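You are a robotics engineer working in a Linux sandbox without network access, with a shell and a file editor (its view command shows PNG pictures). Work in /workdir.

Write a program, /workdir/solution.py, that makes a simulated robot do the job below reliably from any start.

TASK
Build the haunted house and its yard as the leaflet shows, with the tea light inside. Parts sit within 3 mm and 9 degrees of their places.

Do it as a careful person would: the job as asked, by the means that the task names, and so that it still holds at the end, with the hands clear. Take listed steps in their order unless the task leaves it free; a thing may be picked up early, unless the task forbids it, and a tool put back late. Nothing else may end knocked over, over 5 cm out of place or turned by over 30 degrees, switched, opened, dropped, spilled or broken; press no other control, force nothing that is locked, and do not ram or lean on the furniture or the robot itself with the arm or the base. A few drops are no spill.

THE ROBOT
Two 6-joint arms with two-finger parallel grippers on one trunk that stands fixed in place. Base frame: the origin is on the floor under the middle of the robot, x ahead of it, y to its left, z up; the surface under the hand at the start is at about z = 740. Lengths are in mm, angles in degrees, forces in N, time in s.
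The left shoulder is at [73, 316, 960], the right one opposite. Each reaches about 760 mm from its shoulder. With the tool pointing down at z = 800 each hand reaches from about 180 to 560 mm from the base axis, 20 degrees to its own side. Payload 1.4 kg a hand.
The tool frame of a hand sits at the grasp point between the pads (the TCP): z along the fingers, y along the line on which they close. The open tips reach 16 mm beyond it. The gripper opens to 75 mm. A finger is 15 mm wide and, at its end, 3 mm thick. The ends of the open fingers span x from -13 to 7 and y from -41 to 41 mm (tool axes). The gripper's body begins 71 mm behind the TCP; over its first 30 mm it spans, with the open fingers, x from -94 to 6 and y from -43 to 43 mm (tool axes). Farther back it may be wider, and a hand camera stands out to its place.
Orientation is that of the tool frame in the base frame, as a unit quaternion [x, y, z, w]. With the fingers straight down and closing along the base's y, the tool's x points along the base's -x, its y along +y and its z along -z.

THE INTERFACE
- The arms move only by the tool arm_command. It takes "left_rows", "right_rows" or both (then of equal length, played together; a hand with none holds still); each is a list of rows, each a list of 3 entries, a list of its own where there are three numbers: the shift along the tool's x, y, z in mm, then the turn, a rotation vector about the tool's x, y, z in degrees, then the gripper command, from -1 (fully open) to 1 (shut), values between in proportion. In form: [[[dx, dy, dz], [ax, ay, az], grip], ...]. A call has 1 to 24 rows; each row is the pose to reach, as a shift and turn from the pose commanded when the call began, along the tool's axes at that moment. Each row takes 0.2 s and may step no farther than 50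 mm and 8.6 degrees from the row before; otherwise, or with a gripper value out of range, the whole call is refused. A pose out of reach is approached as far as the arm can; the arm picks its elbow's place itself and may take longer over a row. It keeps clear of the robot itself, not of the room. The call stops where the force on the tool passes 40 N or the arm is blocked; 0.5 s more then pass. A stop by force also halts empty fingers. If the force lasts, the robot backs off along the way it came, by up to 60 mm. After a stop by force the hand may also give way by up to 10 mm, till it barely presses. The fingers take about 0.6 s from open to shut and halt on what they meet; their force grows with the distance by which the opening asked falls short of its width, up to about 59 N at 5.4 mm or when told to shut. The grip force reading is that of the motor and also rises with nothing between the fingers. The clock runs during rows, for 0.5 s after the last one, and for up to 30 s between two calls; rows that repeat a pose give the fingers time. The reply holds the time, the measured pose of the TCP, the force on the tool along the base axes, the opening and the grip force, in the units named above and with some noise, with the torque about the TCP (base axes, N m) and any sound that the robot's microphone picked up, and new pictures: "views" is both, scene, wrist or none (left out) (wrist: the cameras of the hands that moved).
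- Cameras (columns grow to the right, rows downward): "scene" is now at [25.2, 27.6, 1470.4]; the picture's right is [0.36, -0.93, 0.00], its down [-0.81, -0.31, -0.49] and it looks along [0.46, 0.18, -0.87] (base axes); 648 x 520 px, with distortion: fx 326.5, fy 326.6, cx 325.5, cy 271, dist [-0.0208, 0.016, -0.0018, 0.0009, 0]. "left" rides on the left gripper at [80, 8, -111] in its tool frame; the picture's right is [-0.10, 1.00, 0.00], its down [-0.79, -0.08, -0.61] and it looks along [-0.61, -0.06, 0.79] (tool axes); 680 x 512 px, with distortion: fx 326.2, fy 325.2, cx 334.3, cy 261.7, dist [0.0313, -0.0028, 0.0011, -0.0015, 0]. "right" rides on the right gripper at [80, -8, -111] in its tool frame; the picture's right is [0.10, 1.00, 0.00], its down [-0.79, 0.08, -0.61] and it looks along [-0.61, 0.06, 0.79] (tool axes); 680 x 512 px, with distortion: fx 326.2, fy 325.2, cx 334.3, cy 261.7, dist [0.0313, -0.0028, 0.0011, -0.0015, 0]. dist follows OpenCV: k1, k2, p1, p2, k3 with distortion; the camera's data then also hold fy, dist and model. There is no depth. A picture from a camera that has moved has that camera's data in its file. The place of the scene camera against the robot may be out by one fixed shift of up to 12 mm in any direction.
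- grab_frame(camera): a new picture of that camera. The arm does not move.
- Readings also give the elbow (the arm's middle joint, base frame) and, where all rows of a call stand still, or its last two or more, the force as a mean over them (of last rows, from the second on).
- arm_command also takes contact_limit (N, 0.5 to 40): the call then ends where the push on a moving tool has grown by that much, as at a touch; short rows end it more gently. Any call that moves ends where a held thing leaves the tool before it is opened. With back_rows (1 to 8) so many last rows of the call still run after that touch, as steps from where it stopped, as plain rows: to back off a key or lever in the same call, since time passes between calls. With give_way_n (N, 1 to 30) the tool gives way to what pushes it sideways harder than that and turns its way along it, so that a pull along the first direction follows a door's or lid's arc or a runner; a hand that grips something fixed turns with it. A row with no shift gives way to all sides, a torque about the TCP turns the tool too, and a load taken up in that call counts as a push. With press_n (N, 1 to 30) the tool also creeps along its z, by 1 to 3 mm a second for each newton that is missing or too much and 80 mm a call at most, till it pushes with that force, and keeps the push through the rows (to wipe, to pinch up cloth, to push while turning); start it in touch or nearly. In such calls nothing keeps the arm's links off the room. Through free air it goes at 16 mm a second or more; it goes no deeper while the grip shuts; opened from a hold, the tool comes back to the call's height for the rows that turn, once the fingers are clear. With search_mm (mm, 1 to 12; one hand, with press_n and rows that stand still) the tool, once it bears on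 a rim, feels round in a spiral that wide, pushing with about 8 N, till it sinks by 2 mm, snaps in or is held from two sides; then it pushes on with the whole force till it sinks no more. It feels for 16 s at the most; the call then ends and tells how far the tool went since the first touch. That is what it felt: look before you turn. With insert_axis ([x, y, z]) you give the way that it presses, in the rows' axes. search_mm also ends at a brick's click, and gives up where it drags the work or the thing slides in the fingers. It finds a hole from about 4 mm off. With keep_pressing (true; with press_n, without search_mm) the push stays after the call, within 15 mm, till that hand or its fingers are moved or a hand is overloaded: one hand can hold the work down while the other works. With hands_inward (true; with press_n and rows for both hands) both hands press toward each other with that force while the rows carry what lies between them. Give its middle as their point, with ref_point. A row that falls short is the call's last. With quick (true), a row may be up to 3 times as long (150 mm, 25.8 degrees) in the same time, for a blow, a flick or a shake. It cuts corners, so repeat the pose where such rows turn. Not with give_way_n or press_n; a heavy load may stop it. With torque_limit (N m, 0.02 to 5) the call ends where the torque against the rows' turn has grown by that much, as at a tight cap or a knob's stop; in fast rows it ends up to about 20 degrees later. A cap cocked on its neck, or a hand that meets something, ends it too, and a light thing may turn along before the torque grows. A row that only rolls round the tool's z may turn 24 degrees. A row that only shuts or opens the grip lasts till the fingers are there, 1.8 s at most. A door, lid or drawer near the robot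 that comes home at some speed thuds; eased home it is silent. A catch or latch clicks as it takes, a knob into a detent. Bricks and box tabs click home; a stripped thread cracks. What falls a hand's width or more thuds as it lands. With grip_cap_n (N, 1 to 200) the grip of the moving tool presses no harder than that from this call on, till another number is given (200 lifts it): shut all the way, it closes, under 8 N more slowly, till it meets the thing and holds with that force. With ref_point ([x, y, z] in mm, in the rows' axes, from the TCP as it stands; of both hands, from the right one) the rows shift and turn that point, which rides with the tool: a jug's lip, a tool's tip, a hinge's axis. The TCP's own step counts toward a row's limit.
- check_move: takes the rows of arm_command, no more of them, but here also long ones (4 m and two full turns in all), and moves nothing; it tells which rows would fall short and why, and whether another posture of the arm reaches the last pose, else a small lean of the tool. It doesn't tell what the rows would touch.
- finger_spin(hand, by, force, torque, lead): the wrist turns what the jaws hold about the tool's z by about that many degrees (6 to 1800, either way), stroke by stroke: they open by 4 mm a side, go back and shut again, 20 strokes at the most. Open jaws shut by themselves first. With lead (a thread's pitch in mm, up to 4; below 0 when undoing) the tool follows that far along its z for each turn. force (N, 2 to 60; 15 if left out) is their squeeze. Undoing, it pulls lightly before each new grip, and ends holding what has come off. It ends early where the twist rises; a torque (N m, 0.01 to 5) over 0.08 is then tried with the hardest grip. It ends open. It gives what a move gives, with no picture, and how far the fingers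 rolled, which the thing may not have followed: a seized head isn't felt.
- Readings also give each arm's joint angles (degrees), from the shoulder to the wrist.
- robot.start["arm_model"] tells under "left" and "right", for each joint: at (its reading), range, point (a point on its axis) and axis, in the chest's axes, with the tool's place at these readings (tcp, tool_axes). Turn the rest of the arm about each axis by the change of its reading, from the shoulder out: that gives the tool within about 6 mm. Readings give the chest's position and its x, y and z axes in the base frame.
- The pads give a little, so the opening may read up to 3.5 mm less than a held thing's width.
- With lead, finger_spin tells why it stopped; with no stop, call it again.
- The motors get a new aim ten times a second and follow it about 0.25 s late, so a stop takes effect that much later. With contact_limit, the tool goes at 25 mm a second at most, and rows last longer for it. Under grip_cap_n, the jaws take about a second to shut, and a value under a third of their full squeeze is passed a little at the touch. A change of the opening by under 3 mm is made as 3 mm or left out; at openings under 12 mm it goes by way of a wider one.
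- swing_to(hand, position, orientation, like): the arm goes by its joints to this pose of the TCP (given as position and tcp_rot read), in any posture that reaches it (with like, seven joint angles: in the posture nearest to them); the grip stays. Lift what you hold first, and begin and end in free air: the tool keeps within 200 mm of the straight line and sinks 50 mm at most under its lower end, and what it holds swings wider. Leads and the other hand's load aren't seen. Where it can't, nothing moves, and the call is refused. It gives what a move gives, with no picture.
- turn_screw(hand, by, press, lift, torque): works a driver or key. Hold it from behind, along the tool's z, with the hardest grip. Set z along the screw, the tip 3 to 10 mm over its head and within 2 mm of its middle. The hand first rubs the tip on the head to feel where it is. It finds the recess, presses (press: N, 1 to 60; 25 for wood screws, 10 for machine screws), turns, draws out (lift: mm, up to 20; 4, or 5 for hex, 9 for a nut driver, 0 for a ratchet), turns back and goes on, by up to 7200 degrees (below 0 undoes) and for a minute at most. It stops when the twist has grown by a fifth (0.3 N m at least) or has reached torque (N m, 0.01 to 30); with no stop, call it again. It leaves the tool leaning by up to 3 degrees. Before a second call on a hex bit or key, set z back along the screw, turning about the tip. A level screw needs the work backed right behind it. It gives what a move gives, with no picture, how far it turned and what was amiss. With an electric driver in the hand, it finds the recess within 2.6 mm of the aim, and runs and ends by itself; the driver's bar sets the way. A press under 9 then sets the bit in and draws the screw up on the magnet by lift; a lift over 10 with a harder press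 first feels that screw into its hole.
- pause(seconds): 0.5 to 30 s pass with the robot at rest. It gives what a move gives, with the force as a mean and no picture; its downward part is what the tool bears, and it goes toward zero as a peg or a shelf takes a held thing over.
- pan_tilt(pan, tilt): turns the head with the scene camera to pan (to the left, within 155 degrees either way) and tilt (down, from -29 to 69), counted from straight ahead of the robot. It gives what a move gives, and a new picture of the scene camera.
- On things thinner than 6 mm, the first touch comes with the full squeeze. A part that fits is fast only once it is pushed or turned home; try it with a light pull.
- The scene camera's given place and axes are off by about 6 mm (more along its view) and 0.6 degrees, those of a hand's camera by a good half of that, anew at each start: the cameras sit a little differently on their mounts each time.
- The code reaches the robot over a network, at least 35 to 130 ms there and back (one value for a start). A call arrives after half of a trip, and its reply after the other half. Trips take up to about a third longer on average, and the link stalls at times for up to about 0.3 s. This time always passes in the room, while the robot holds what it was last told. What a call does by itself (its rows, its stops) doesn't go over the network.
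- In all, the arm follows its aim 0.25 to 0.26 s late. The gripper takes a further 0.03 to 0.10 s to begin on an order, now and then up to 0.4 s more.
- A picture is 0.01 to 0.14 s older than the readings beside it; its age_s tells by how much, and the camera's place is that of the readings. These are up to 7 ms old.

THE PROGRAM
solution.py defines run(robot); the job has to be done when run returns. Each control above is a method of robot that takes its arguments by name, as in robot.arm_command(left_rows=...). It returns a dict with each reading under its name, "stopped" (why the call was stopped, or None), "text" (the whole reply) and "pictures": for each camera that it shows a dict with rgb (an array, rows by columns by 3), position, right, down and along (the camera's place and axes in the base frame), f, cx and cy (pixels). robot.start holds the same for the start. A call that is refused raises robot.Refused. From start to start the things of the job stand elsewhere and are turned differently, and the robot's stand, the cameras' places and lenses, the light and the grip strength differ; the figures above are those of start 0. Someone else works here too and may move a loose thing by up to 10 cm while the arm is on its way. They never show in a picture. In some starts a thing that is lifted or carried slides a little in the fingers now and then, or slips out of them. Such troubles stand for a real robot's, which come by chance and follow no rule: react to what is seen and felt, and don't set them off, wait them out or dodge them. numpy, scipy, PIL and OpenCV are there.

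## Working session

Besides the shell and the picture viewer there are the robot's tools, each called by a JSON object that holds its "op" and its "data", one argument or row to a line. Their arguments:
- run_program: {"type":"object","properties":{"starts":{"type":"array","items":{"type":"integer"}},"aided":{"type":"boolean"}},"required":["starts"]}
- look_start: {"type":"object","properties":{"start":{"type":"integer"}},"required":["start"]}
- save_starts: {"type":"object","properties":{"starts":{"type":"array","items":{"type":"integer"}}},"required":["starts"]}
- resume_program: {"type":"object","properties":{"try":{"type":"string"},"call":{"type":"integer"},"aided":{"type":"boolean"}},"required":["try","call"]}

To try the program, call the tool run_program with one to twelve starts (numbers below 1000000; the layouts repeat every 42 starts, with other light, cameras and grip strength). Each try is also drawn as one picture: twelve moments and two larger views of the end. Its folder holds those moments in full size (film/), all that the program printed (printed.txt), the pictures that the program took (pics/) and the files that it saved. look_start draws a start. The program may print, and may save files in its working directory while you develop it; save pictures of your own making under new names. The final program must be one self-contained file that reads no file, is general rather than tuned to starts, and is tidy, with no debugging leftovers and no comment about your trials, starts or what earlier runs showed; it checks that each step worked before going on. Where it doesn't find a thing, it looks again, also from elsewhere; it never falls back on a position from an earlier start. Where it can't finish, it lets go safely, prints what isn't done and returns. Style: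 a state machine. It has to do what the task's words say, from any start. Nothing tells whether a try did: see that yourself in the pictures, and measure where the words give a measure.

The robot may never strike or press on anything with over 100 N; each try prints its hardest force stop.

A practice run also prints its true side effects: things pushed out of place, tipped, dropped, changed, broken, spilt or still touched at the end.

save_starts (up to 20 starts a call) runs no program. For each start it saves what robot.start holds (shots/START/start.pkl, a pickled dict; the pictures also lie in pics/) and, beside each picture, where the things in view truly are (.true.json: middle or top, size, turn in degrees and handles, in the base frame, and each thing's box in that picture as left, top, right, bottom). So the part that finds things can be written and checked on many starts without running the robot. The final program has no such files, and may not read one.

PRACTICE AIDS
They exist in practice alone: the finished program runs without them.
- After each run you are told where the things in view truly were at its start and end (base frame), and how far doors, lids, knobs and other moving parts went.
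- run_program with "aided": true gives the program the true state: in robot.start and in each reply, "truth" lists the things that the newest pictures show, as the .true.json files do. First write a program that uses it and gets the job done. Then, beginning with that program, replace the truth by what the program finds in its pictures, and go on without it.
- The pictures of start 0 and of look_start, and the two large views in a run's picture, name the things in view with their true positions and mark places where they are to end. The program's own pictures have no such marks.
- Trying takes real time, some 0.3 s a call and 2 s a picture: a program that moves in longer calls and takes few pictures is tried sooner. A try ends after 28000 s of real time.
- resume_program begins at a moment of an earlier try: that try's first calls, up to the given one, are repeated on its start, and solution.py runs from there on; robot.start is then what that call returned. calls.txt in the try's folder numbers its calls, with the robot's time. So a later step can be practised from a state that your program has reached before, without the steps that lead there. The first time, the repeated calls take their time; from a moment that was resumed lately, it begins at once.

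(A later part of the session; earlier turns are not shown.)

{"op": "run_program", "data": {
  "starts": [170,186,191,194,196,197,198,199,200,208,182,201]
}}

```text
start 170: the program ran to its end; ended at 2022 s after 1363 calls; force stops 0; side effects: none; picture: runs/024_start170/film.png
truly, at the start (base frame, mm): yard base middle [486.0, 149.0, 746.0], turned -90.0 degrees; side wall middle [375.0, 499.0, 783.0], turned -91.0 degrees; side wall middle [373.0, 363.0, 783.0], turned -91.0 degrees; window gable middle [533.0, 361.0, 805.0], turned -91.0 degrees; door gable middle [535.0, 497.0, 805.0], turned -91.0 degrees; chimney ridge middle [310.0, 487.0, 775.0], turned -91.0 degrees; bat cutout middle [308.0, 352.0, 765.0], turned -91.0 degrees; forked tree middle [450.0, 490.0, 800.0], turned -91.0 degrees; tall tree middle [448.0, 370.0, 805.0], turned -91.0 degrees; gravestone cutout middle [439.0, -18.0, 768.0], turned -87.0 degrees; gravestone cutout middle [446.0, -153.0, 768.0], turned -87.0 degrees; ghost cutout middle [443.0, -88.0, 777.0], turned -87.0 degrees; yard pumpkin middle [450.0, -221.0, 770.0], turned -87.0 degrees; picket fence middle [511.0, -59.0, 767.0], turned -87.0 degrees; picket fence middle [518.0, -179.0, 767.0], turned -87.0 degrees; roof board middle [341.0, -53.0, 763.0], turned -87.0 degrees
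truly, at the end (base frame, mm): yard base middle [451.0, 142.0, 746.0], turned -97.0 degrees; side wall middle [502.0, 213.0, 783.0], turned 173.0 degrees; side wall middle [492.0, 130.0, 783.0], turned -7.0 degrees; window gable middle [538.0, 167.0, 806.0], turned -97.0 degrees; door gable middle [455.0, 177.0, 806.0], turned -97.0 degrees; chimney ridge middle [487.0, 173.0, 875.0], turned -7.0 degrees; bat cutout middle [435.0, 179.0, 880.0], turned -97.0 degrees; forked tree middle [497.0, 62.0, 800.0], turned -96.0 degrees; tall tree middle [496.0, 62.0, 813.0], turned -6.0 degrees; gravestone cutout middle [427.0, 96.0, 768.0], turned -96.0 degrees; gravestone cutout middle [422.0, 52.0, 768.0], turned -97.0 degrees; ghost cutout middle [409.0, 232.0, 777.0], turned -97.0 degrees; yard pumpkin middle [390.0, 127.0, 770.0], turned -97.0 degrees; picket fence middle [364.0, 223.0, 768.0], turned -97.0 degrees; picket fence middle [347.0, 83.0, 768.0], turned -97.0 degrees; roof board middle [492.0, 131.0, 848.0], turned -97.0 degrees
305 fit: the window gable does not go in
378 fit: the window gable does not go in
445 fit: the window gable does not go in
517 fit: the window gable does not go in
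587 fit: the window gable does not go in
668 fit: the window gable does not go in
753 fit: the window gable does not go in
1406 fit: the right gravestone does not go in
1631 fit: the ghost does not go in
1816 fit: the right fence does not go in
1898 fit: the right fence does not go in
2022 The haunted house and its yard are built.

start 186: the program ran to its end; ended at 2243 s after 1550 calls; force stops 0; side effects: none; picture: runs/024_start186/film.png
truly, at the start (base frame, mm): yard base middle [465.0, 15.0, 746.0], turned 10.0 degrees; side wall middle [430.0, 353.0, 783.0], turned -90.0 degrees; side wall middle [430.0, 217.0, 783.0], turned -90.0 degrees; window gable middle [590.0, 217.0, 805.0], turned -90.0 degrees; door gable middle [590.0, 353.0, 805.0], turned -90.0 degrees; chimney ridge middle [365.0, 339.0, 775.0], turned -90.0 degrees; bat cutout middle [365.0, 205.0, 765.0], turned -90.0 degrees; forked tree middle [505.0, 345.0, 800.0], turned -90.0 degrees; tall tree middle [505.0, 225.0, 805.0], turned -90.0 degrees; gravestone cutout middle [521.0, -161.0, 768.0], turned -89.0 degrees; gravestone cutout middle [523.0, -296.0, 768.0], turned -89.0 degrees; ghost cutout middle [522.0, -231.0, 777.0], turned -89.0 degrees; yard pumpkin middle [524.0, -364.0, 770.0], turned -89.0 degrees; picket fence middle [592.0, -205.0, 767.0], turned -89.0 degrees; picket fence middle [594.0, -325.0, 767.0], turned -89.0 degrees; roof board middle [422.0, -193.0, 763.0], turned -89.0 degrees
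truly, at the end (base frame, mm): yard base middle [410.0, 19.0, 746.0], turned 15.0 degrees; side wall middle [325.0, 40.0, 783.0], turned 105.0 degrees; side wall middle [406.0, 62.0, 783.0], turned 105.0 degrees; window gable middle [355.0, 91.0, 806.0], turned -165.0 degrees; door gable middle [377.0, 10.0, 806.0], turned 15.0 degrees; chimney ridge middle [368.0, 42.0, 875.0], turned 105.0 degrees; bat cutout middle [382.0, -9.0, 880.0], turned 15.0 degrees; forked tree middle [428.0, 280.0, 771.0], turned -90.0 degrees; tall tree middle [503.0, 225.0, 805.0], turned -90.0 degrees; gravestone cutout middle [461.0, 14.0, 768.0], turned 15.0 degrees; gravestone cutout middle [504.0, 26.0, 768.0], turned 15.0 degrees; ghost cutout middle [342.0, -53.0, 777.0], turned 15.0 degrees; yard pumpkin middle [447.0, -31.0, 770.0], turned 15.0 degrees; picket fence middle [368.0, -92.0, 768.0], turned 15.0 degrees; picket fence middle [499.0, -50.0, 774.0], turned 15.0 degrees; roof board middle [405.0, 61.0, 848.0], turned 15.0 degrees
290 fit: the left wall does not go in
350 fit: the left wall does not go in
497 fit: the right wall does not go in
557 fit: the right wall does not go in
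642 pick: the left rack is not where it was
1035 fit: the forked tree does not go in
1107 fit: the forked tree does not go in
1191 fit: the forked tree does not go in
1268 fit: the forked tree does not go in
1412 fit: the forked tree does not go in
1484 fit: the forked tree does not go in
1568 fit: the forked tree does not go in
1648 fit: the forked tree does not go in
1711 check: the forked tree does not sit in its place
2226 fit: the right fence does not go in
2243 Not done: forked tree, tall tree, right fence

start 191: the program ran to its end; ended at 817 s after 441 calls; force stops 0; side effects: none; picture: runs/024_start191/film.png
truly, at the start (base frame, mm): yard base middle [303.0, 15.0, 746.0], turned 94.0 degrees; side wall middle [280.0, 353.0, 783.0], turned -90.0 degrees; side wall middle [280.0, 217.0, 783.0], turned -90.0 degrees; window gable middle [440.0, 217.0, 805.0], turned -90.0 degrees; door gable middle [440.0, 353.0, 805.0], turned -90.0 degrees; chimney ridge middle [215.0, 340.0, 775.0], turned -90.0 degrees; bat cutout middle [215.0, 205.0, 765.0], turned -90.0 degrees; forked tree middle [355.0, 345.0, 800.0], turned -90.0 degrees; tall tree middle [355.0, 225.0, 805.0], turned -90.0 degrees; gravestone cutout middle [375.0, -156.0, 768.0], turned -90.0 degrees; gravestone cutout middle [376.0, -291.0, 768.0], turned -90.0 degrees; ghost cutout middle [375.0, -226.0, 777.0], turned -90.0 degrees; yard pumpkin middle [376.0, -359.0, 770.0], turned -90.0 degrees; picket fence middle [445.0, -201.0, 767.0], turned -90.0 degrees; picket fence middle [446.0, -321.0, 767.0], turned -90.0 degrees; roof board middle [265.0, -135.0, 763.0], turned 141.0 degrees
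truly, at the end (base frame, mm): yard base middle [302.0, 31.0, 746.0], turned 93.0 degrees; side wall middle [437.0, 90.0, 787.0], turned -169.0 degrees; side wall middle [426.0, 167.0, 780.0], turned -178.0 degrees; window gable middle [393.0, 129.0, 816.0], turned 99.0 degrees; door gable middle [312.0, 170.0, 755.0], turned 165.0 degrees; chimney ridge middle [256.0, 352.0, 775.0], turned -90.0 degrees; bat cutout middle [256.0, 222.0, 765.0], turned -90.0 degrees; forked tree middle [396.0, 357.0, 800.0], turned -90.0 degrees; tall tree middle [396.0, 237.0, 805.0], turned -90.0 degrees; gravestone cutout middle [375.0, -156.0, 768.0], turned -90.0 degrees; gravestone cutout middle [376.0, -291.0, 768.0], turned -90.0 degrees; ghost cutout middle [375.0, -226.0, 777.0], turned -90.0 degrees; yard pumpkin middle [376.0, -359.0, 770.0], turned -90.0 degrees; picket fence middle [445.0, -201.0, 767.0], turned -90.0 degrees; picket fence middle [446.0, -321.0, 767.0], turned -90.0 degrees; roof board middle [383.0, 54.0, 762.0], turned -161.0 degrees
248 fit: the left wall does not go in
352 fit: the right wall does not go in
517 fit: the left arm fell short: row 1 (row 1: the arm would meet the other arm; short by 3.0 mm and 1.0 degrees)
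534 recover: the left arm fell short: row 13 (row 13: the arm would meet the other arm; short by 3.0 mm and 0.0 degrees)
540 recover: the left arm fell short: row 12 (row 12: the arm would meet the other arm; short by 4.0 mm and 0.0 degrees)
574 fit: the base is not where it was
602 survey: the left arm fell short: row 10 (row 10: joint 4 at its end (1 is at the shoulder); short by 11.0 mm and 2.0 degrees)
622 survey: the left arm fell short: row 10 (row 10: joint 4 at its end (1 is at the shoulder); short by 28.0 mm and 6.0 degrees)
644 survey: the left arm fell short: row 10 (row 10: joint 4 at its end (1 is at the shoulder); short by 30.0 mm and 6.0 degrees)
669 survey: the left arm fell short: row 10 (row 10: joint 4 at its end (1 is at the shoulder); short by 27.0 mm and 6.0 degrees)
694 fit: the base is not where it was
728 survey: the left arm fell short: row 10 (row 10: joint 4 at its end (1 is at the shoulder); short by 20.0 mm and 4.0 degrees)
754 survey: the left arm fell short: row 10 (row 10: joint 4 at its end (1 is at the shoulder); short by 19.0 mm and 4.0 degrees)
780 survey: the left arm fell short: row 10 (row 10: joint 4 at its end (1 is at the shoulder); short by 29.0 mm and 6.0 degrees)
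806 survey: the left arm fell short: row 10 (row 10: joint 4 at its end (1 is at the shoulder); short by 19.0 mm and 4.0 degrees)
817 Not done: door gable, ridge, left roof board, right roof board, bat, forked tree, tall tree, left gravestone, right gravestone, pumpkin, ghost, left fence, right fence

start 194: the program ran to its end; ended at 808 s after 377 calls; force stops 0; side effects: none; picture: runs/024_start194/film.png
truly, at the start (base frame, mm): yard base middle [425.0, -40.0, 746.0], turned -90.0 degrees; side wall middle [336.0, 313.0, 783.0], turned -94.0 degrees; side wall middle [326.0, 177.0, 783.0], turned -94.0 degrees; window gable middle [486.0, 166.0, 805.0], turned -94.0 degrees; door gable middle [495.0, 301.0, 805.0], turned -94.0 degrees; chimney ridge middle [270.0, 304.0, 775.0], turned -94.0 degrees; bat cutout middle [261.0, 170.0, 765.0], turned -94.0 degrees; forked tree middle [410.0, 300.0, 800.0], turned -94.0 degrees; tall tree middle [402.0, 180.0, 805.0], turned -94.0 degrees; gravestone cutout middle [415.0, -210.0, 768.0], turned -90.0 degrees; gravestone cutout middle [415.0, -345.0, 768.0], turned -90.0 degrees; ghost cutout middle [415.0, -280.0, 777.0], turned -90.0 degrees; yard pumpkin middle [415.0, -413.0, 770.0], turned -90.0 degrees; picket fence middle [485.0, -255.0, 767.0], turned -90.0 degrees; picket fence middle [485.0, -375.0, 767.0], turned -90.0 degrees; roof board middle [320.0, -198.0, 763.0], turned 91.0 degrees
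truly, at the end (base frame, mm): yard base middle [424.0, -40.0, 746.0], turned -90.0 degrees; side wall middle [569.0, -91.0, 751.0], turned 46.0 degrees; side wall middle [510.0, -12.0, 764.0], turned 13.0 degrees; window gable middle [535.0, -13.0, 764.0], turned -79.0 degrees; door gable middle [495.0, 301.0, 805.0], turned -94.0 degrees; chimney ridge middle [270.0, 304.0, 775.0], turned -94.0 degrees; bat cutout middle [260.0, 170.0, 765.0], turned -94.0 degrees; forked tree middle [410.0, 300.0, 800.0], turned -94.0 degrees; tall tree middle [402.0, 180.0, 805.0], turned -94.0 degrees; gravestone cutout middle [415.0, -210.0, 768.0], turned -90.0 degrees; gravestone cutout middle [415.0, -345.0, 768.0], turned -90.0 degrees; ghost cutout middle [415.0, -280.0, 777.0], turned -90.0 degrees; yard pumpkin middle [415.0, -413.0, 770.0], turned -90.0 degrees; picket fence middle [485.0, -255.0, 767.0], turned -90.0 degrees; picket fence middle [485.0, -375.0, 767.0], turned -90.0 degrees; roof board middle [320.0, -198.0, 763.0], turned 91.0 degrees
296 fit: the base is not where it was
349 fit: the base is not where it was
388 fit: the base is not where it was
426 fit: the base is not where it was
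476 fit: the base is not where it was
514 fit: the base is not where it was
557 fit: the base is not where it was
590 fit: the base is not where it was
627 fit: the base is not where it was
665 fit: the base is not where it was
706 fit: the base is not where it was
752 fit: the base is not where it was
786 fit: the base is not where it was
808 Not done: window gable, door gable, ridge, left roof board, right roof board, bat, forked tree, tall tree, left gravestone, right gravestone, pumpkin, ghost, left fence, right fence

start 196: the program ran to its end; ended at 1984 s after 1376 calls; force stops 0; side effects: none; picture: runs/024_start196/film.png
truly, at the start (base frame, mm): yard base middle [551.0, 16.0, 746.0], turned -96.0 degrees; side wall middle [433.0, 367.0, 783.0], turned -91.0 degrees; side wall middle [432.0, 231.0, 783.0], turned -91.0 degrees; window gable middle [591.0, 230.0, 805.0], turned -91.0 degrees; door gable middle [593.0, 366.0, 805.0], turned -91.0 degrees; chimney ridge middle [368.0, 354.0, 775.0], turned -91.0 degrees; bat cutout middle [366.0, 220.0, 765.0], turned -91.0 degrees; forked tree middle [508.0, 358.0, 800.0], turned -91.0 degrees; tall tree middle [507.0, 238.0, 805.0], turned -91.0 degrees; gravestone cutout middle [514.0, -164.0, 768.0], turned -90.0 degrees; gravestone cutout middle [514.0, -299.0, 768.0], turned -90.0 degrees; ghost cutout middle [514.0, -234.0, 777.0], turned -90.0 degrees; yard pumpkin middle [515.0, -367.0, 770.0], turned -90.0 degrees; picket fence middle [584.0, -209.0, 767.0], turned -90.0 degrees; picket fence middle [584.0, -329.0, 767.0], turned -90.0 degrees; roof board middle [357.0, -172.0, 763.0], turned -80.0 degrees
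truly, at the end (base frame, mm): yard base middle [314.0, 50.0, 746.0], turned -116.0 degrees; side wall middle [385.0, 101.0, 783.0], turned -26.0 degrees; side wall middle [349.0, 26.0, 783.0], turned -26.0 degrees; window gable middle [405.0, 45.0, 806.0], turned -116.0 degrees; door gable middle [329.0, 82.0, 806.0], turned 64.0 degrees; chimney ridge middle [359.0, 67.0, 875.0], turned -26.0 degrees; bat cutout middle [311.0, 90.0, 880.0], turned -116.0 degrees; forked tree middle [331.0, -40.0, 800.0], turned -116.0 degrees; tall tree middle [331.0, -40.0, 813.0], turned -26.0 degrees; gravestone cutout middle [277.0, 15.0, 768.0], turned -116.0 degrees; gravestone cutout middle [514.0, -164.0, 768.0], turned -90.0 degrees; ghost cutout middle [304.0, 150.0, 777.0], turned -116.0 degrees; yard pumpkin middle [515.0, -367.0, 770.0], turned -90.0 degrees; picket fence middle [584.0, -209.0, 767.0], turned -90.0 degrees; picket fence middle [584.0, -329.0, 767.0], turned -90.0 degrees; roof board middle [350.0, 27.0, 848.0], turned -116.0 degrees
232 fit: the left wall does not go in
848 fit: the left gravestone does not go in
912 fit: the left gravestone does not go in
1027 fit: the left gravestone does not go in
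1094 fit: the left gravestone does not go in
1160 fit: the left gravestone does not go in
1313 fit: the left gravestone does not go in
1391 fit: the left gravestone does not go in
1584 fit: the right gravestone does not go in
1658 fit: the right gravestone does not go in
1724 fit: the right gravestone does not go in
1766 plan: no way to move the right gravestone
1766 plan: no way to move the right gravestone
1766 plan: no way to move the right gravestone
1766 plan: no way to move the right gravestone
1766 plan: no way to move the right gravestone
1766 plan: no way to move the pumpkin
1766 plan: no way to move the pumpkin
1766 plan: no way to move the pumpkin
1766 plan: no way to move the pumpkin
1766 plan: no way to move the pumpkin
1766 plan: no way to move the pumpkin
1766 plan: no way to move the pumpkin
1766 plan: no way to move the pumpkin
1939 plan: no way to move the left fence
1939 plan: no way to move the left fence
1939 plan: no way to move the left fence
1939 plan: no way to move the left fence
1939 plan: no way to move the left fence
1939 plan: no way to move the left fence
1939 plan: no way to move the left fence
1939 plan: no way to move the left fence
1939 plan: no way to move the right fence
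1939 plan: no way to move the right fence
1939 plan: no way to move the right fence
1939 plan: no way to move the right fence
1939 plan: no way to move the right fence
1939 plan: no way to move the right fence
1939 plan: no way to move the right fence
1939 plan: no way to move the right fence
1984 Not done: right gravestone, pumpkin, left fence, right fence

start 197: the program ran to its end; ended at 2243 s after 1570 calls; force stops 0; side effects: none; picture: runs/024_start197/film.png
truly, at the start (base frame, mm): yard base middle [491.0, 109.0, 746.0], turned -95.0 degrees; side wall middle [375.0, 459.0, 783.0], turned -91.0 degrees; side wall middle [372.0, 323.0, 783.0], turned -91.0 degrees; window gable middle [532.0, 320.0, 805.0], turned -91.0 degrees; door gable middle [535.0, 456.0, 805.0], turned -91.0 degrees; chimney ridge middle [310.0, 447.0, 775.0], turned -91.0 degrees; bat cutout middle [307.0, 313.0, 765.0], turned -91.0 degrees; forked tree middle [450.0, 449.0, 800.0], turned -91.0 degrees; tall tree middle [447.0, 329.0, 805.0], turned -91.0 degrees; gravestone cutout middle [456.0, -74.0, 768.0], turned -91.0 degrees; gravestone cutout middle [455.0, -209.0, 768.0], turned -91.0 degrees; ghost cutout middle [455.0, -144.0, 777.0], turned -91.0 degrees; yard pumpkin middle [454.0, -277.0, 770.0], turned -91.0 degrees; picket fence middle [526.0, -120.0, 767.0], turned -91.0 degrees; picket fence middle [525.0, -240.0, 767.0], turned -91.0 degrees; roof board middle [300.0, -100.0, 763.0], turned 99.0 degrees
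truly, at the end (base frame, mm): yard base middle [390.0, 95.0, 746.0], turned -110.0 degrees; side wall middle [455.0, 154.0, 783.0], turned 160.0 degrees; side wall middle [427.0, 74.0, 783.0], turned -20.0 degrees; window gable middle [481.0, 100.0, 806.0], turned -110.0 degrees; door gable middle [402.0, 128.0, 806.0], turned 70.0 degrees; chimney ridge middle [432.0, 117.0, 875.0], turned -20.0 degrees; bat cutout middle [383.0, 135.0, 880.0], turned -110.0 degrees; forked tree middle [417.0, 7.0, 800.0], turned -110.0 degrees; tall tree middle [417.0, 7.0, 813.0], turned -19.0 degrees; gravestone cutout middle [357.0, 56.0, 768.0], turned -110.0 degrees; gravestone cutout middle [342.0, 15.0, 768.0], turned -110.0 degrees; ghost cutout middle [369.0, 193.0, 777.0], turned -110.0 degrees; yard pumpkin middle [328.0, 94.0, 770.0], turned -109.0 degrees; picket fence middle [323.0, 193.0, 768.0], turned -110.0 degrees; picket fence middle [276.0, 61.0, 768.0], turned -110.0 degrees; roof board middle [428.0, 76.0, 848.0], turned -110.0 degrees
974 fit: the forked tree does not go in
1068 fit: the forked tree does not go in
1379 fit: the pumpkin does not go in
1461 fit: the pumpkin does not go in
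1532 fit: the pumpkin does not go in
1850 fit: the left fence does not go in
2006 fit: the right fence does not go in
2084 fit: the right fence does not go in
2243 The haunted house and its yard are built.

start 198: the program ran to its end; ended at 1941 s after 1345 calls; force stops 0; side effects: none; picture: runs/024_start198/film.png
truly, at the start (base frame, mm): yard base middle [470.0, 119.0, 746.0], turned -89.0 degrees; side wall middle [360.0, 453.0, 783.0], turned -87.0 degrees; side wall middle [368.0, 317.0, 783.0], turned -87.0 degrees; window gable middle [528.0, 326.0, 805.0], turned -87.0 degrees; door gable middle [520.0, 462.0, 805.0], turned -87.0 degrees; chimney ridge middle [296.0, 436.0, 775.0], turned -87.0 degrees; bat cutout middle [304.0, 301.0, 765.0], turned -87.0 degrees; forked tree middle [435.0, 449.0, 800.0], turned -87.0 degrees; tall tree middle [442.0, 329.0, 805.0], turned -87.0 degrees; gravestone cutout middle [462.0, -51.0, 768.0], turned -89.0 degrees; gravestone cutout middle [464.0, -186.0, 768.0], turned -89.0 degrees; ghost cutout middle [463.0, -121.0, 777.0], turned -89.0 degrees; yard pumpkin middle [465.0, -254.0, 770.0], turned -89.0 degrees; picket fence middle [533.0, -95.0, 767.0], turned -89.0 degrees; picket fence middle [534.0, -215.0, 767.0], turned -89.0 degrees; roof board middle [379.0, -52.0, 763.0], turned -138.0 degrees
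truly, at the end (base frame, mm): yard base middle [439.0, 120.0, 746.0], turned -93.0 degrees; side wall middle [485.0, 195.0, 783.0], turned -3.0 degrees; side wall middle [480.0, 111.0, 783.0], turned -3.0 degrees; window gable middle [525.0, 151.0, 806.0], turned -93.0 degrees; door gable middle [441.0, 155.0, 806.0], turned -93.0 degrees; chimney ridge middle [473.0, 153.0, 875.0], turned -3.0 degrees; bat cutout middle [421.0, 156.0, 880.0], turned -93.0 degrees; forked tree middle [490.0, 44.0, 800.0], turned -93.0 degrees; tall tree middle [490.0, 44.0, 813.0], turned -2.0 degrees; gravestone cutout middle [418.0, 73.0, 768.0], turned -93.0 degrees; gravestone cutout middle [416.0, 29.0, 768.0], turned -93.0 degrees; ghost cutout middle [391.0, 208.0, 777.0], turned 87.0 degrees; yard pumpkin middle [380.0, 101.0, 770.0], turned -93.0 degrees; picket fence middle [347.0, 195.0, 768.0], turned -93.0 degrees; picket fence middle [339.0, 55.0, 768.0], turned -93.0 degrees; roof board middle [480.0, 113.0, 848.0], turned -93.0 degrees
638 fit: the forked tree does not go in
716 fit: the forked tree does not go in
786 fit: the forked tree does not go in
862 fit: the forked tree does not go in
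1097 fit: the left gravestone does not go in
1548 fit: the right fence does not go in
1619 fit: the right fence does not go in
1756 fit: the right fence does not go in
1826 fit: the right fence does not go in
1941 The haunted house and its yard are built.

start 199: the program ran to its end; ended at 1994 s after 1215 calls; force stops 0; side effects: none; picture: runs/024_start199/film.png
truly, at the start (base frame, mm): yard base middle [539.0, -42.0, 746.0], turned 4.0 degrees; side wall middle [404.0, 310.0, 783.0], turned -88.0 degrees; side wall middle [410.0, 174.0, 783.0], turned -88.0 degrees; window gable middle [569.0, 181.0, 805.0], turned -88.0 degrees; door gable middle [564.0, 317.0, 805.0], turned -88.0 degrees; chimney ridge middle [339.0, 293.0, 775.0], turned -88.0 degrees; bat cutout middle [345.0, 159.0, 765.0], turned -88.0 degrees; forked tree middle [479.0, 305.0, 800.0], turned -88.0 degrees; tall tree middle [484.0, 185.0, 805.0], turned -88.0 degrees; gravestone cutout middle [515.0, -210.0, 768.0], turned -90.0 degrees; gravestone cutout middle [515.0, -345.0, 768.0], turned -90.0 degrees; ghost cutout middle [515.0, -280.0, 777.0], turned -90.0 degrees; yard pumpkin middle [515.0, -413.0, 770.0], turned -90.0 degrees; picket fence middle [585.0, -255.0, 767.0], turned -90.0 degrees; picket fence middle [585.0, -375.0, 767.0], turned -90.0 degrees; roof board middle [421.0, -200.0, 763.0], turned -50.0 degrees
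truly, at the end (base frame, mm): yard base middle [385.0, -53.0, 746.0], turned 16.0 degrees; side wall middle [299.0, -34.0, 783.0], turned 106.0 degrees; side wall middle [380.0, -11.0, 783.0], turned 106.0 degrees; window gable middle [328.0, 18.0, 806.0], turned 16.0 degrees; door gable middle [351.0, -63.0, 806.0], turned 16.0 degrees; chimney ridge middle [342.0, -31.0, 875.0], turned 106.0 degrees; bat cutout middle [356.0, -82.0, 880.0], turned 17.0 degrees; forked tree middle [440.0, 20.0, 800.0], turned -164.0 degrees; tall tree middle [440.0, 20.0, 813.0], turned 106.0 degrees; gravestone cutout middle [435.0, -58.0, 768.0], turned -164.0 degrees; gravestone cutout middle [478.0, -46.0, 768.0], turned -164.0 degrees; ghost cutout middle [317.0, -127.0, 777.0], turned 16.0 degrees; yard pumpkin middle [421.0, -103.0, 770.0], turned 16.0 degrees; picket fence middle [343.0, -165.0, 768.0], turned 16.0 degrees; picket fence middle [478.0, -127.0, 768.0], turned 16.0 degrees; roof board middle [378.0, -11.0, 848.0], turned 16.0 degrees
727 fit: the forked tree does not go in
805 fit: the forked tree does not go in
945 fit: the forked tree does not go in
1033 fit: the forked tree does not go in
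1116 fit: the forked tree does not go in
1194 fit: the forked tree does not go in
1483 fit: the left gravestone does not go in
1994 The haunted house and its yard are built.

start 200: the program ran to its end; ended at 2232 s after 1516 calls; force stops 0; side effects: none; picture: runs/024_start200/film.png
truly, at the start (base frame, mm): yard base middle [454.0, 108.0, 746.0], turned -91.0 degrees; side wall middle [383.0, 463.0, 783.0], turned -91.0 degrees; side wall middle [381.0, 327.0, 783.0], turned -91.0 degrees; window gable middle [541.0, 325.0, 805.0], turned -91.0 degrees; door gable middle [543.0, 460.0, 805.0], turned -91.0 degrees; chimney ridge middle [318.0, 451.0, 775.0], turned -91.0 degrees; bat cutout middle [315.0, 317.0, 765.0], turned -91.0 degrees; forked tree middle [458.0, 454.0, 800.0], turned -91.0 degrees; tall tree middle [456.0, 334.0, 805.0], turned -91.0 degrees; gravestone cutout middle [441.0, -62.0, 768.0], turned -91.0 degrees; gravestone cutout middle [439.0, -197.0, 768.0], turned -91.0 degrees; ghost cutout middle [440.0, -132.0, 777.0], turned -91.0 degrees; yard pumpkin middle [438.0, -265.0, 770.0], turned -91.0 degrees; picket fence middle [511.0, -108.0, 767.0], turned -91.0 degrees; picket fence middle [509.0, -228.0, 767.0], turned -91.0 degrees; roof board middle [336.0, -53.0, 763.0], turned 5.0 degrees
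truly, at the end (base frame, mm): yard base middle [380.0, 106.0, 746.0], turned -102.0 degrees; side wall middle [437.0, 172.0, 783.0], turned 168.0 degrees; side wall middle [420.0, 90.0, 783.0], turned -12.0 degrees; window gable middle [469.0, 123.0, 806.0], turned 78.0 degrees; door gable middle [387.0, 140.0, 806.0], turned -102.0 degrees; chimney ridge middle [419.0, 133.0, 875.0], turned -12.0 degrees; bat cutout middle [368.0, 144.0, 880.0], turned -102.0 degrees; forked tree middle [271.0, 57.0, 800.0], turned -102.0 degrees; tall tree middle [456.0, 334.0, 805.0], turned -91.0 degrees; gravestone cutout middle [352.0, 63.0, 768.0], turned -102.0 degrees; gravestone cutout middle [343.0, 20.0, 768.0], turned -102.0 degrees; ghost cutout middle [346.0, 200.0, 777.0], turned -102.0 degrees; yard pumpkin middle [438.0, -265.0, 770.0], turned -91.0 degrees; picket fence middle [300.0, 194.0, 768.0], turned -102.0 degrees; picket fence middle [509.0, -228.0, 767.0], turned -91.0 degrees; roof board middle [420.0, 92.0, 848.0], turned -102.0 degrees
641 fit: the forked tree does not go in
800 fit: the forked tree does not go in
866 fit: the forked tree does not go in
942 fit: the forked tree does not go in
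1010 fit: the forked tree does not go in
1086 fit: the forked tree does not go in
1160 fit: the forked tree does not go in
1303 fit: the forked tree does not go in
1386 fit: the forked tree does not go in
1457 fit: the forked tree does not go in
1691 plan: no way to move the pumpkin
1691 plan: no way to move the pumpkin
1691 plan: no way to move the pumpkin
1691 plan: no way to move the pumpkin
1691 plan: no way to move the pumpkin
1691 plan: no way to move the pumpkin
1691 plan: no way to move the pumpkin
1691 plan: no way to move the pumpkin
1838 fit: the ghost does not go in
1919 fit: the ghost does not go in
2187 fit: the left fence does not go in
2232 Not done: forked tree, tall tree, pumpkin, right fence

start 208: the program ran to its end; ended at 2260 s after 1586 calls; force stops 0; side effects: none; picture: runs/024_start208/film.png
truly, at the start (base frame, mm): yard base middle [443.0, 22.0, 746.0], turned -91.0 degrees; side wall middle [377.0, 356.0, 783.0], turned -89.0 degrees; side wall middle [380.0, 220.0, 783.0], turned -89.0 degrees; window gable middle [540.0, 224.0, 805.0], turned -89.0 degrees; door gable middle [537.0, 360.0, 805.0], turned -89.0 degrees; chimney ridge middle [312.0, 342.0, 775.0], turned -89.0 degrees; bat cutout middle [315.0, 207.0, 765.0], turned -89.0 degrees; forked tree middle [452.0, 350.0, 800.0], turned -89.0 degrees; tall tree middle [454.0, 230.0, 805.0], turned -89.0 degrees; gravestone cutout middle [465.0, -170.0, 768.0], turned -90.0 degrees; gravestone cutout middle [466.0, -305.0, 768.0], turned -90.0 degrees; ghost cutout middle [466.0, -240.0, 777.0], turned -90.0 degrees; yard pumpkin middle [466.0, -373.0, 770.0], turned -90.0 degrees; picket fence middle [536.0, -215.0, 767.0], turned -90.0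 degrees; picket fence middle [536.0, -335.0, 767.0], turned -90.0 degrees; roof board middle [345.0, -176.0, 763.0], turned -56.0 degrees
truly, at the end (base frame, mm): yard base middle [434.0, 14.0, 746.0], turned -91.0 degrees; side wall middle [478.0, 90.0, 783.0], turned -1.0 degrees; window gable middle [519.0, 47.0, 806.0], turned -91.0 degrees; door gable middle [435.0, 49.0, 806.0], turned -91.0 degrees; chimney ridge middle [468.0, 48.0, 875.0], turned -1.0 degrees; bat cutout middle [415.0, 49.0, 880.0], turned -91.0 degrees; forked tree middle [488.0, -61.0, 800.0], turned -91.0 degrees; tall tree middle [488.0, -61.0, 813.0], turned -1.0 degrees; gravestone cutout middle [416.0, -34.0, 768.0], turned -91.0 degrees; gravestone cutout middle [415.0, -78.0, 768.0], turned -91.0 degrees; ghost cutout middle [381.0, 222.0, 777.0], turned -89.0 degrees; yard pumpkin middle [376.0, -8.0, 770.0], turned -91.0 degrees; picket fence middle [332.0, 85.0, 773.0], turned -91.0 degrees; picket fence middle [536.0, -335.0, 767.0], turned -90.0 degrees; roof board middle [477.0, 7.0, 848.0], turned -91.0 degrees; roof board middle [478.0, 88.0, 848.0], turned 89.0 degrees
424 pick: the left roof board is not between the fingers
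432 pick: the left roof board has moved
683 fit: the forked tree does not go in
774 fit: the forked tree does not go in
1318 fit: the ghost does not go in
1406 fit: the ghost does not go in
1558 fit: the ghost does not go in
1637 fit: the ghost does not go in
1728 fit: the ghost does not go in
1809 fit: the ghost does not go in
1903 fit: the ghost does not go in
1996 fit: the ghost does not go in
2175 fit: the left fence does not go in
2244 fit: the left fence does not go in
2260 Not done: ghost, left fence, right fence

start 182: the program ran to its end; ended at 1653 s after 1023 calls; force stops 0; side effects: none; picture: runs/024_start182/film.png
truly, at the start (base frame, mm): yard base middle [586.0, -40.0, 746.0], turned -89.0 degrees; side wall middle [485.0, 299.0, 783.0], turned -88.0 degrees; side wall middle [489.0, 163.0, 783.0], turned -88.0 degrees; window gable middle [649.0, 168.0, 805.0], turned -88.0 degrees; door gable middle [645.0, 304.0, 805.0], turned -88.0 degrees; chimney ridge middle [420.0, 284.0, 775.0], turned -88.0 degrees; bat cutout middle [424.0, 149.0, 765.0], turned -88.0 degrees; forked tree middle [560.0, 294.0, 800.0], turned -88.0 degrees; tall tree middle [564.0, 174.0, 805.0], turned -88.0 degrees; gravestone cutout middle [547.0, -211.0, 768.0], turned -91.0 degrees; gravestone cutout middle [545.0, -346.0, 768.0], turned -91.0 degrees; ghost cutout middle [546.0, -281.0, 777.0], turned -91.0 degrees; yard pumpkin middle [544.0, -414.0, 770.0], turned -91.0 degrees; picket fence middle [616.0, -257.0, 767.0], turned -91.0 degrees; picket fence middle [615.0, -377.0, 767.0], turned -91.0 degrees; roof board middle [405.0, -195.0, 763.0], turned 154.0 degrees
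truly, at the end (base frame, mm): yard base middle [452.0, -39.0, 746.0], turned -76.0 degrees; side wall middle [474.0, 46.0, 783.0], turned 14.0 degrees; side wall middle [494.0, -36.0, 783.0], turned 14.0 degrees; window gable middle [525.0, 15.0, 806.0], turned -76.0 degrees; door gable middle [443.0, -5.0, 806.0], turned -76.0 degrees; chimney ridge middle [475.0, 3.0, 875.0], turned 14.0 degrees; bat cutout middle [424.0, -9.0, 880.0], turned -76.0 degrees; forked tree middle [523.0, -98.0, 800.0], turned 104.0 degrees; tall tree middle [523.0, -98.0, 813.0], turned 14.0 degrees; gravestone cutout middle [446.0, -90.0, 768.0], turned -76.0 degrees; gravestone cutout middle [456.0, -133.0, 768.0], turned -76.0 degrees; ghost cutout middle [381.0, 31.0, 777.0], turned -76.0 degrees; yard pumpkin middle [400.0, -74.0, 770.0], turned -76.0 degrees; picket fence middle [341.0, 6.0, 768.0], turned -76.0 degrees; picket fence middle [375.0, -130.0, 768.0], turned 104.0 degrees; roof board middle [475.0, 44.0, 848.0], turned 104.0 degrees
769 fit: the forked tree does not go in
858 fit: the forked tree does not go in
922 fit: the forked tree does not go in
992 fit: the forked tree does not go in
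1066 fit: the forked tree does not go in
1449 fit: the ghost does not go in
1653 The haunted house and its yard are built.

start 201: the program ran to its end; ended at 1774 s after 1277 calls; force stops 0; side effects: none; picture: runs/024_start201/film.png
truly, at the start (base frame, mm): yard base middle [488.0, 5.0, 746.0], turned -91.0 degrees; side wall middle [428.0, 352.0, 783.0], turned -88.0 degrees; side wall middle [433.0, 216.0, 783.0], turned -88.0 degrees; window gable middle [593.0, 223.0, 805.0], turned -88.0 degrees; door gable middle [588.0, 359.0, 805.0], turned -88.0 degrees; chimney ridge middle [364.0, 336.0, 775.0], turned -88.0 degrees; bat cutout middle [369.0, 202.0, 765.0], turned -88.0 degrees; forked tree middle [503.0, 347.0, 800.0], turned -88.0 degrees; tall tree middle [508.0, 227.0, 805.0], turned -88.0 degrees; gravestone cutout middle [524.0, -168.0, 768.0], turned -90.0 degrees; gravestone cutout middle [523.0, -303.0, 768.0], turned -90.0 degrees; ghost cutout middle [524.0, -238.0, 777.0], turned -90.0 degrees; yard pumpkin middle [523.0, -371.0, 770.0], turned -90.0 degrees; picket fence middle [594.0, -213.0, 767.0], turned -90.0 degrees; picket fence middle [593.0, -333.0, 767.0], turned -90.0 degrees; roof board middle [401.0, -176.0, 763.0], turned -96.0 degrees
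truly, at the end (base frame, mm): yard base middle [439.0, 7.0, 746.0], turned -95.0 degrees; side wall middle [488.0, 80.0, 783.0], turned -5.0 degrees; side wall middle [481.0, -4.0, 783.0], turned -5.0 degrees; window gable middle [526.0, 35.0, 806.0], turned -95.0 degrees; door gable middle [443.0, 42.0, 806.0], turned 85.0 degrees; chimney ridge middle [475.0, 39.0, 875.0], turned -5.0 degrees; bat cutout middle [423.0, 44.0, 880.0], turned -92.0 degrees; forked tree middle [333.0, 85.0, 804.0], turned -95.0 degrees; tall tree middle [508.0, 227.0, 805.0], turned -88.0 degrees; gravestone cutout middle [486.0, -154.0, 768.0], turned -91.0 degrees; gravestone cutout middle [484.0, -294.0, 768.0], turned -91.0 degrees; ghost cutout middle [485.0, -224.0, 777.0], turned -91.0 degrees; yard pumpkin middle [483.0, -357.0, 770.0], turned -91.0 degrees; picket fence middle [556.0, -200.0, 767.0], turned -91.0 degrees; picket fence middle [553.0, -320.0, 767.0], turned -91.0 degrees; roof board middle [481.0, -2.0, 848.0], turned -95.0 degrees
358 pick: the left rack is not where it was
744 fit: the forked tree does not go in
814 fit: the forked tree does not go in
889 fit: the forked tree does not go in
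967 fit: the forked tree does not go in
1088 fit: the forked tree does not go in
1169 fit: the forked tree does not go in
1240 fit: the forked tree does not go in
1374 fit: the forked tree does not go in
1455 fit: the forked tree does not go in
1530 fit: the forked tree does not go in
1601 fit: the forked tree does not go in
1679 fit: the forked tree does not go in
1757 fit: the forked tree does not go in
1774 Not done: forked tree, tall tree, left gravestone, right gravestone, pumpkin, ghost, left fence, right fence
```

```bash
cd /workdir/dev; python3 ins.py '024_*'; python3 ins.py '022_*'; cat gl.py; cat ins.py
```

```text
tea light        recess  first 12/12 
left wall        slot    first 7/13 170:2o 186:7o 191:4o 196:4o 197:3o 201:2o
right wall       slot    first 11/13 186:7o 191:6o
window gable     slot    first 1/3 170:22o 197:3o
window gable     lap     first 11/12 194:1x
door gable       lap     first 9/10 197:2o
ridge            lap     first 10/10 
left roof board  pegs    first 9/10 198:3o
right roof board pegs    first 10/10 
bat              lap     first 10/10 
forked tree      slot    first 8/24 182:16o 186:14o 186:14o 196:2o 197:7o 198:13o 199:7o 199:13o 199:2o 200:6o 200:19o 200:12o 201:13o 201:10o 201:18x 208:7o
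tall tree        lap     first 7/7 
left gravestone  slot    first 6/13 186:2o 196:7o 196:12o 196:8o 198:4o 199:5o 200:3o
right gravestone slot    first 7/10 170:4o 196:10o 198:2o
pumpkin          slot    first 11/12 197:10o
ghost            slot    first 9/18 170:4o 182:4o 196:3o 196:2o 199:2o 200:8o 208:2o 208:7o 208:20o
left fence       slot    first 2/8 182:2o 197:6o 198:2o 199:2o 200:4o 208:6x
right fence      slot    first 1/10 170:7o 170:2o 186:3x 197:7o 197:3o 198:7o 198:7o 198:2o 199:2o
left roof board  flat    first 4/4 
right roof board flat    first 3/3 
tea light        flat    first 3/3 
ridge            slot    first 1/1 
tea light        recess  first 12/12 
left wall        slot    first 12/12 
right wall       slot    first 12/12 
window gable     lap     first 12/12 
door gable       lap     first 12/12 
ridge            lap     first 12/12 
left roof board  pegs    first 5/10 136:2o 137:6o 139:4o 151:5o 164:2o
right roof board pegs    first 6/11 136:6o 137:2o 139:4o 140:3o 150:15o
bat              lap     first 12/12 
forked tree      slot    first 13/17 131:7o 140:6x 153:3o 159:24x
tall tree        lap     first 9/10 131:3o
left gravestone  slot    first 8/10 136:3o 151:2o
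right gravestone slot    first 9/9 
pumpkin          slot    first 12/12 
ghost            slot    first 6/10 126:6x 139:3x 151:3o 153:2o
tea light        flat    first 1/1 
window gable     slot    first 1/1 
left roof board  flat    first 4/4 
left fence       slot    first 4/5 136:2o
right roof board flat    first 5/5 
right fence      slot    first 1/2 164:2o
"""gl.py 'NNN_*' [regex] : glances and inserts in short"""
import sys,re,glob
pat=sys.argv[2] if len(sys.argv)>2 else '.'
for run in sorted(glob.glob(f'/workdir/runs/{sys.argv[1]}')):
    line=''
    for l in open(run+'/log.txt'):
        m=re.search(r'#(\d+) +GLANCE (\w+) (.*) aim \[(.*?)\] read \[(.*?)\] seen \[(.*?)\]',l)
        if m: line+=f' |{m[2][0]}'+(f' a({m[4]})' if m[2]=='land' and 'aim' in sys.argv else '')+f' {m[6]}'+(f' r({m[5]})' if 'read' in sys.argv else '')
        m=re.search(r'#(\d+) +INSERT (.*) (left|right) (\w+) manner (\S+) (\w+) (\d+)s',l)
        if m:
            if re.search(pat,m[2]): print(f'{run.split("start")[-1]:>2}#{m[1]} {m[2]} {m[3][0]}{m[5]} {m[6]} {m[7]}s{line}')
            line=''
import glob,re,sys
from collections import defaultdict
S=defaultdict(list)
for f in sorted(glob.glob('/workdir/runs/'+sys.argv[1]+'/log.txt')):
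    st=f.split('start')[-1].split('/')[0]; cur=None
    for l in open(f):
        m=re.search(r'INSERT (.*) (left|right) (\w+) manner (\S+) (OK|FAIL) (\d+)s',l)
        if m:
            key=(m[1],m[3]); 
            if S[key] and S[key][-1][0]==st and S[key][-1][1][-1]=='x': S[key][-1][1]+='o' if m[5]=='OK' else 'x'
            else: S[key].append([st,'o' if m[5]=='OK' else 'x'])
for k,v in S.items():
    print(f'{k[0]:17s}{k[1]:7s}', f'first {sum(x[1]=="o" for x in v)}/{len(v)}',' '.join(f'{a}:{len(b)}{b[-1]}' for a,b in v if b!='o'))
```

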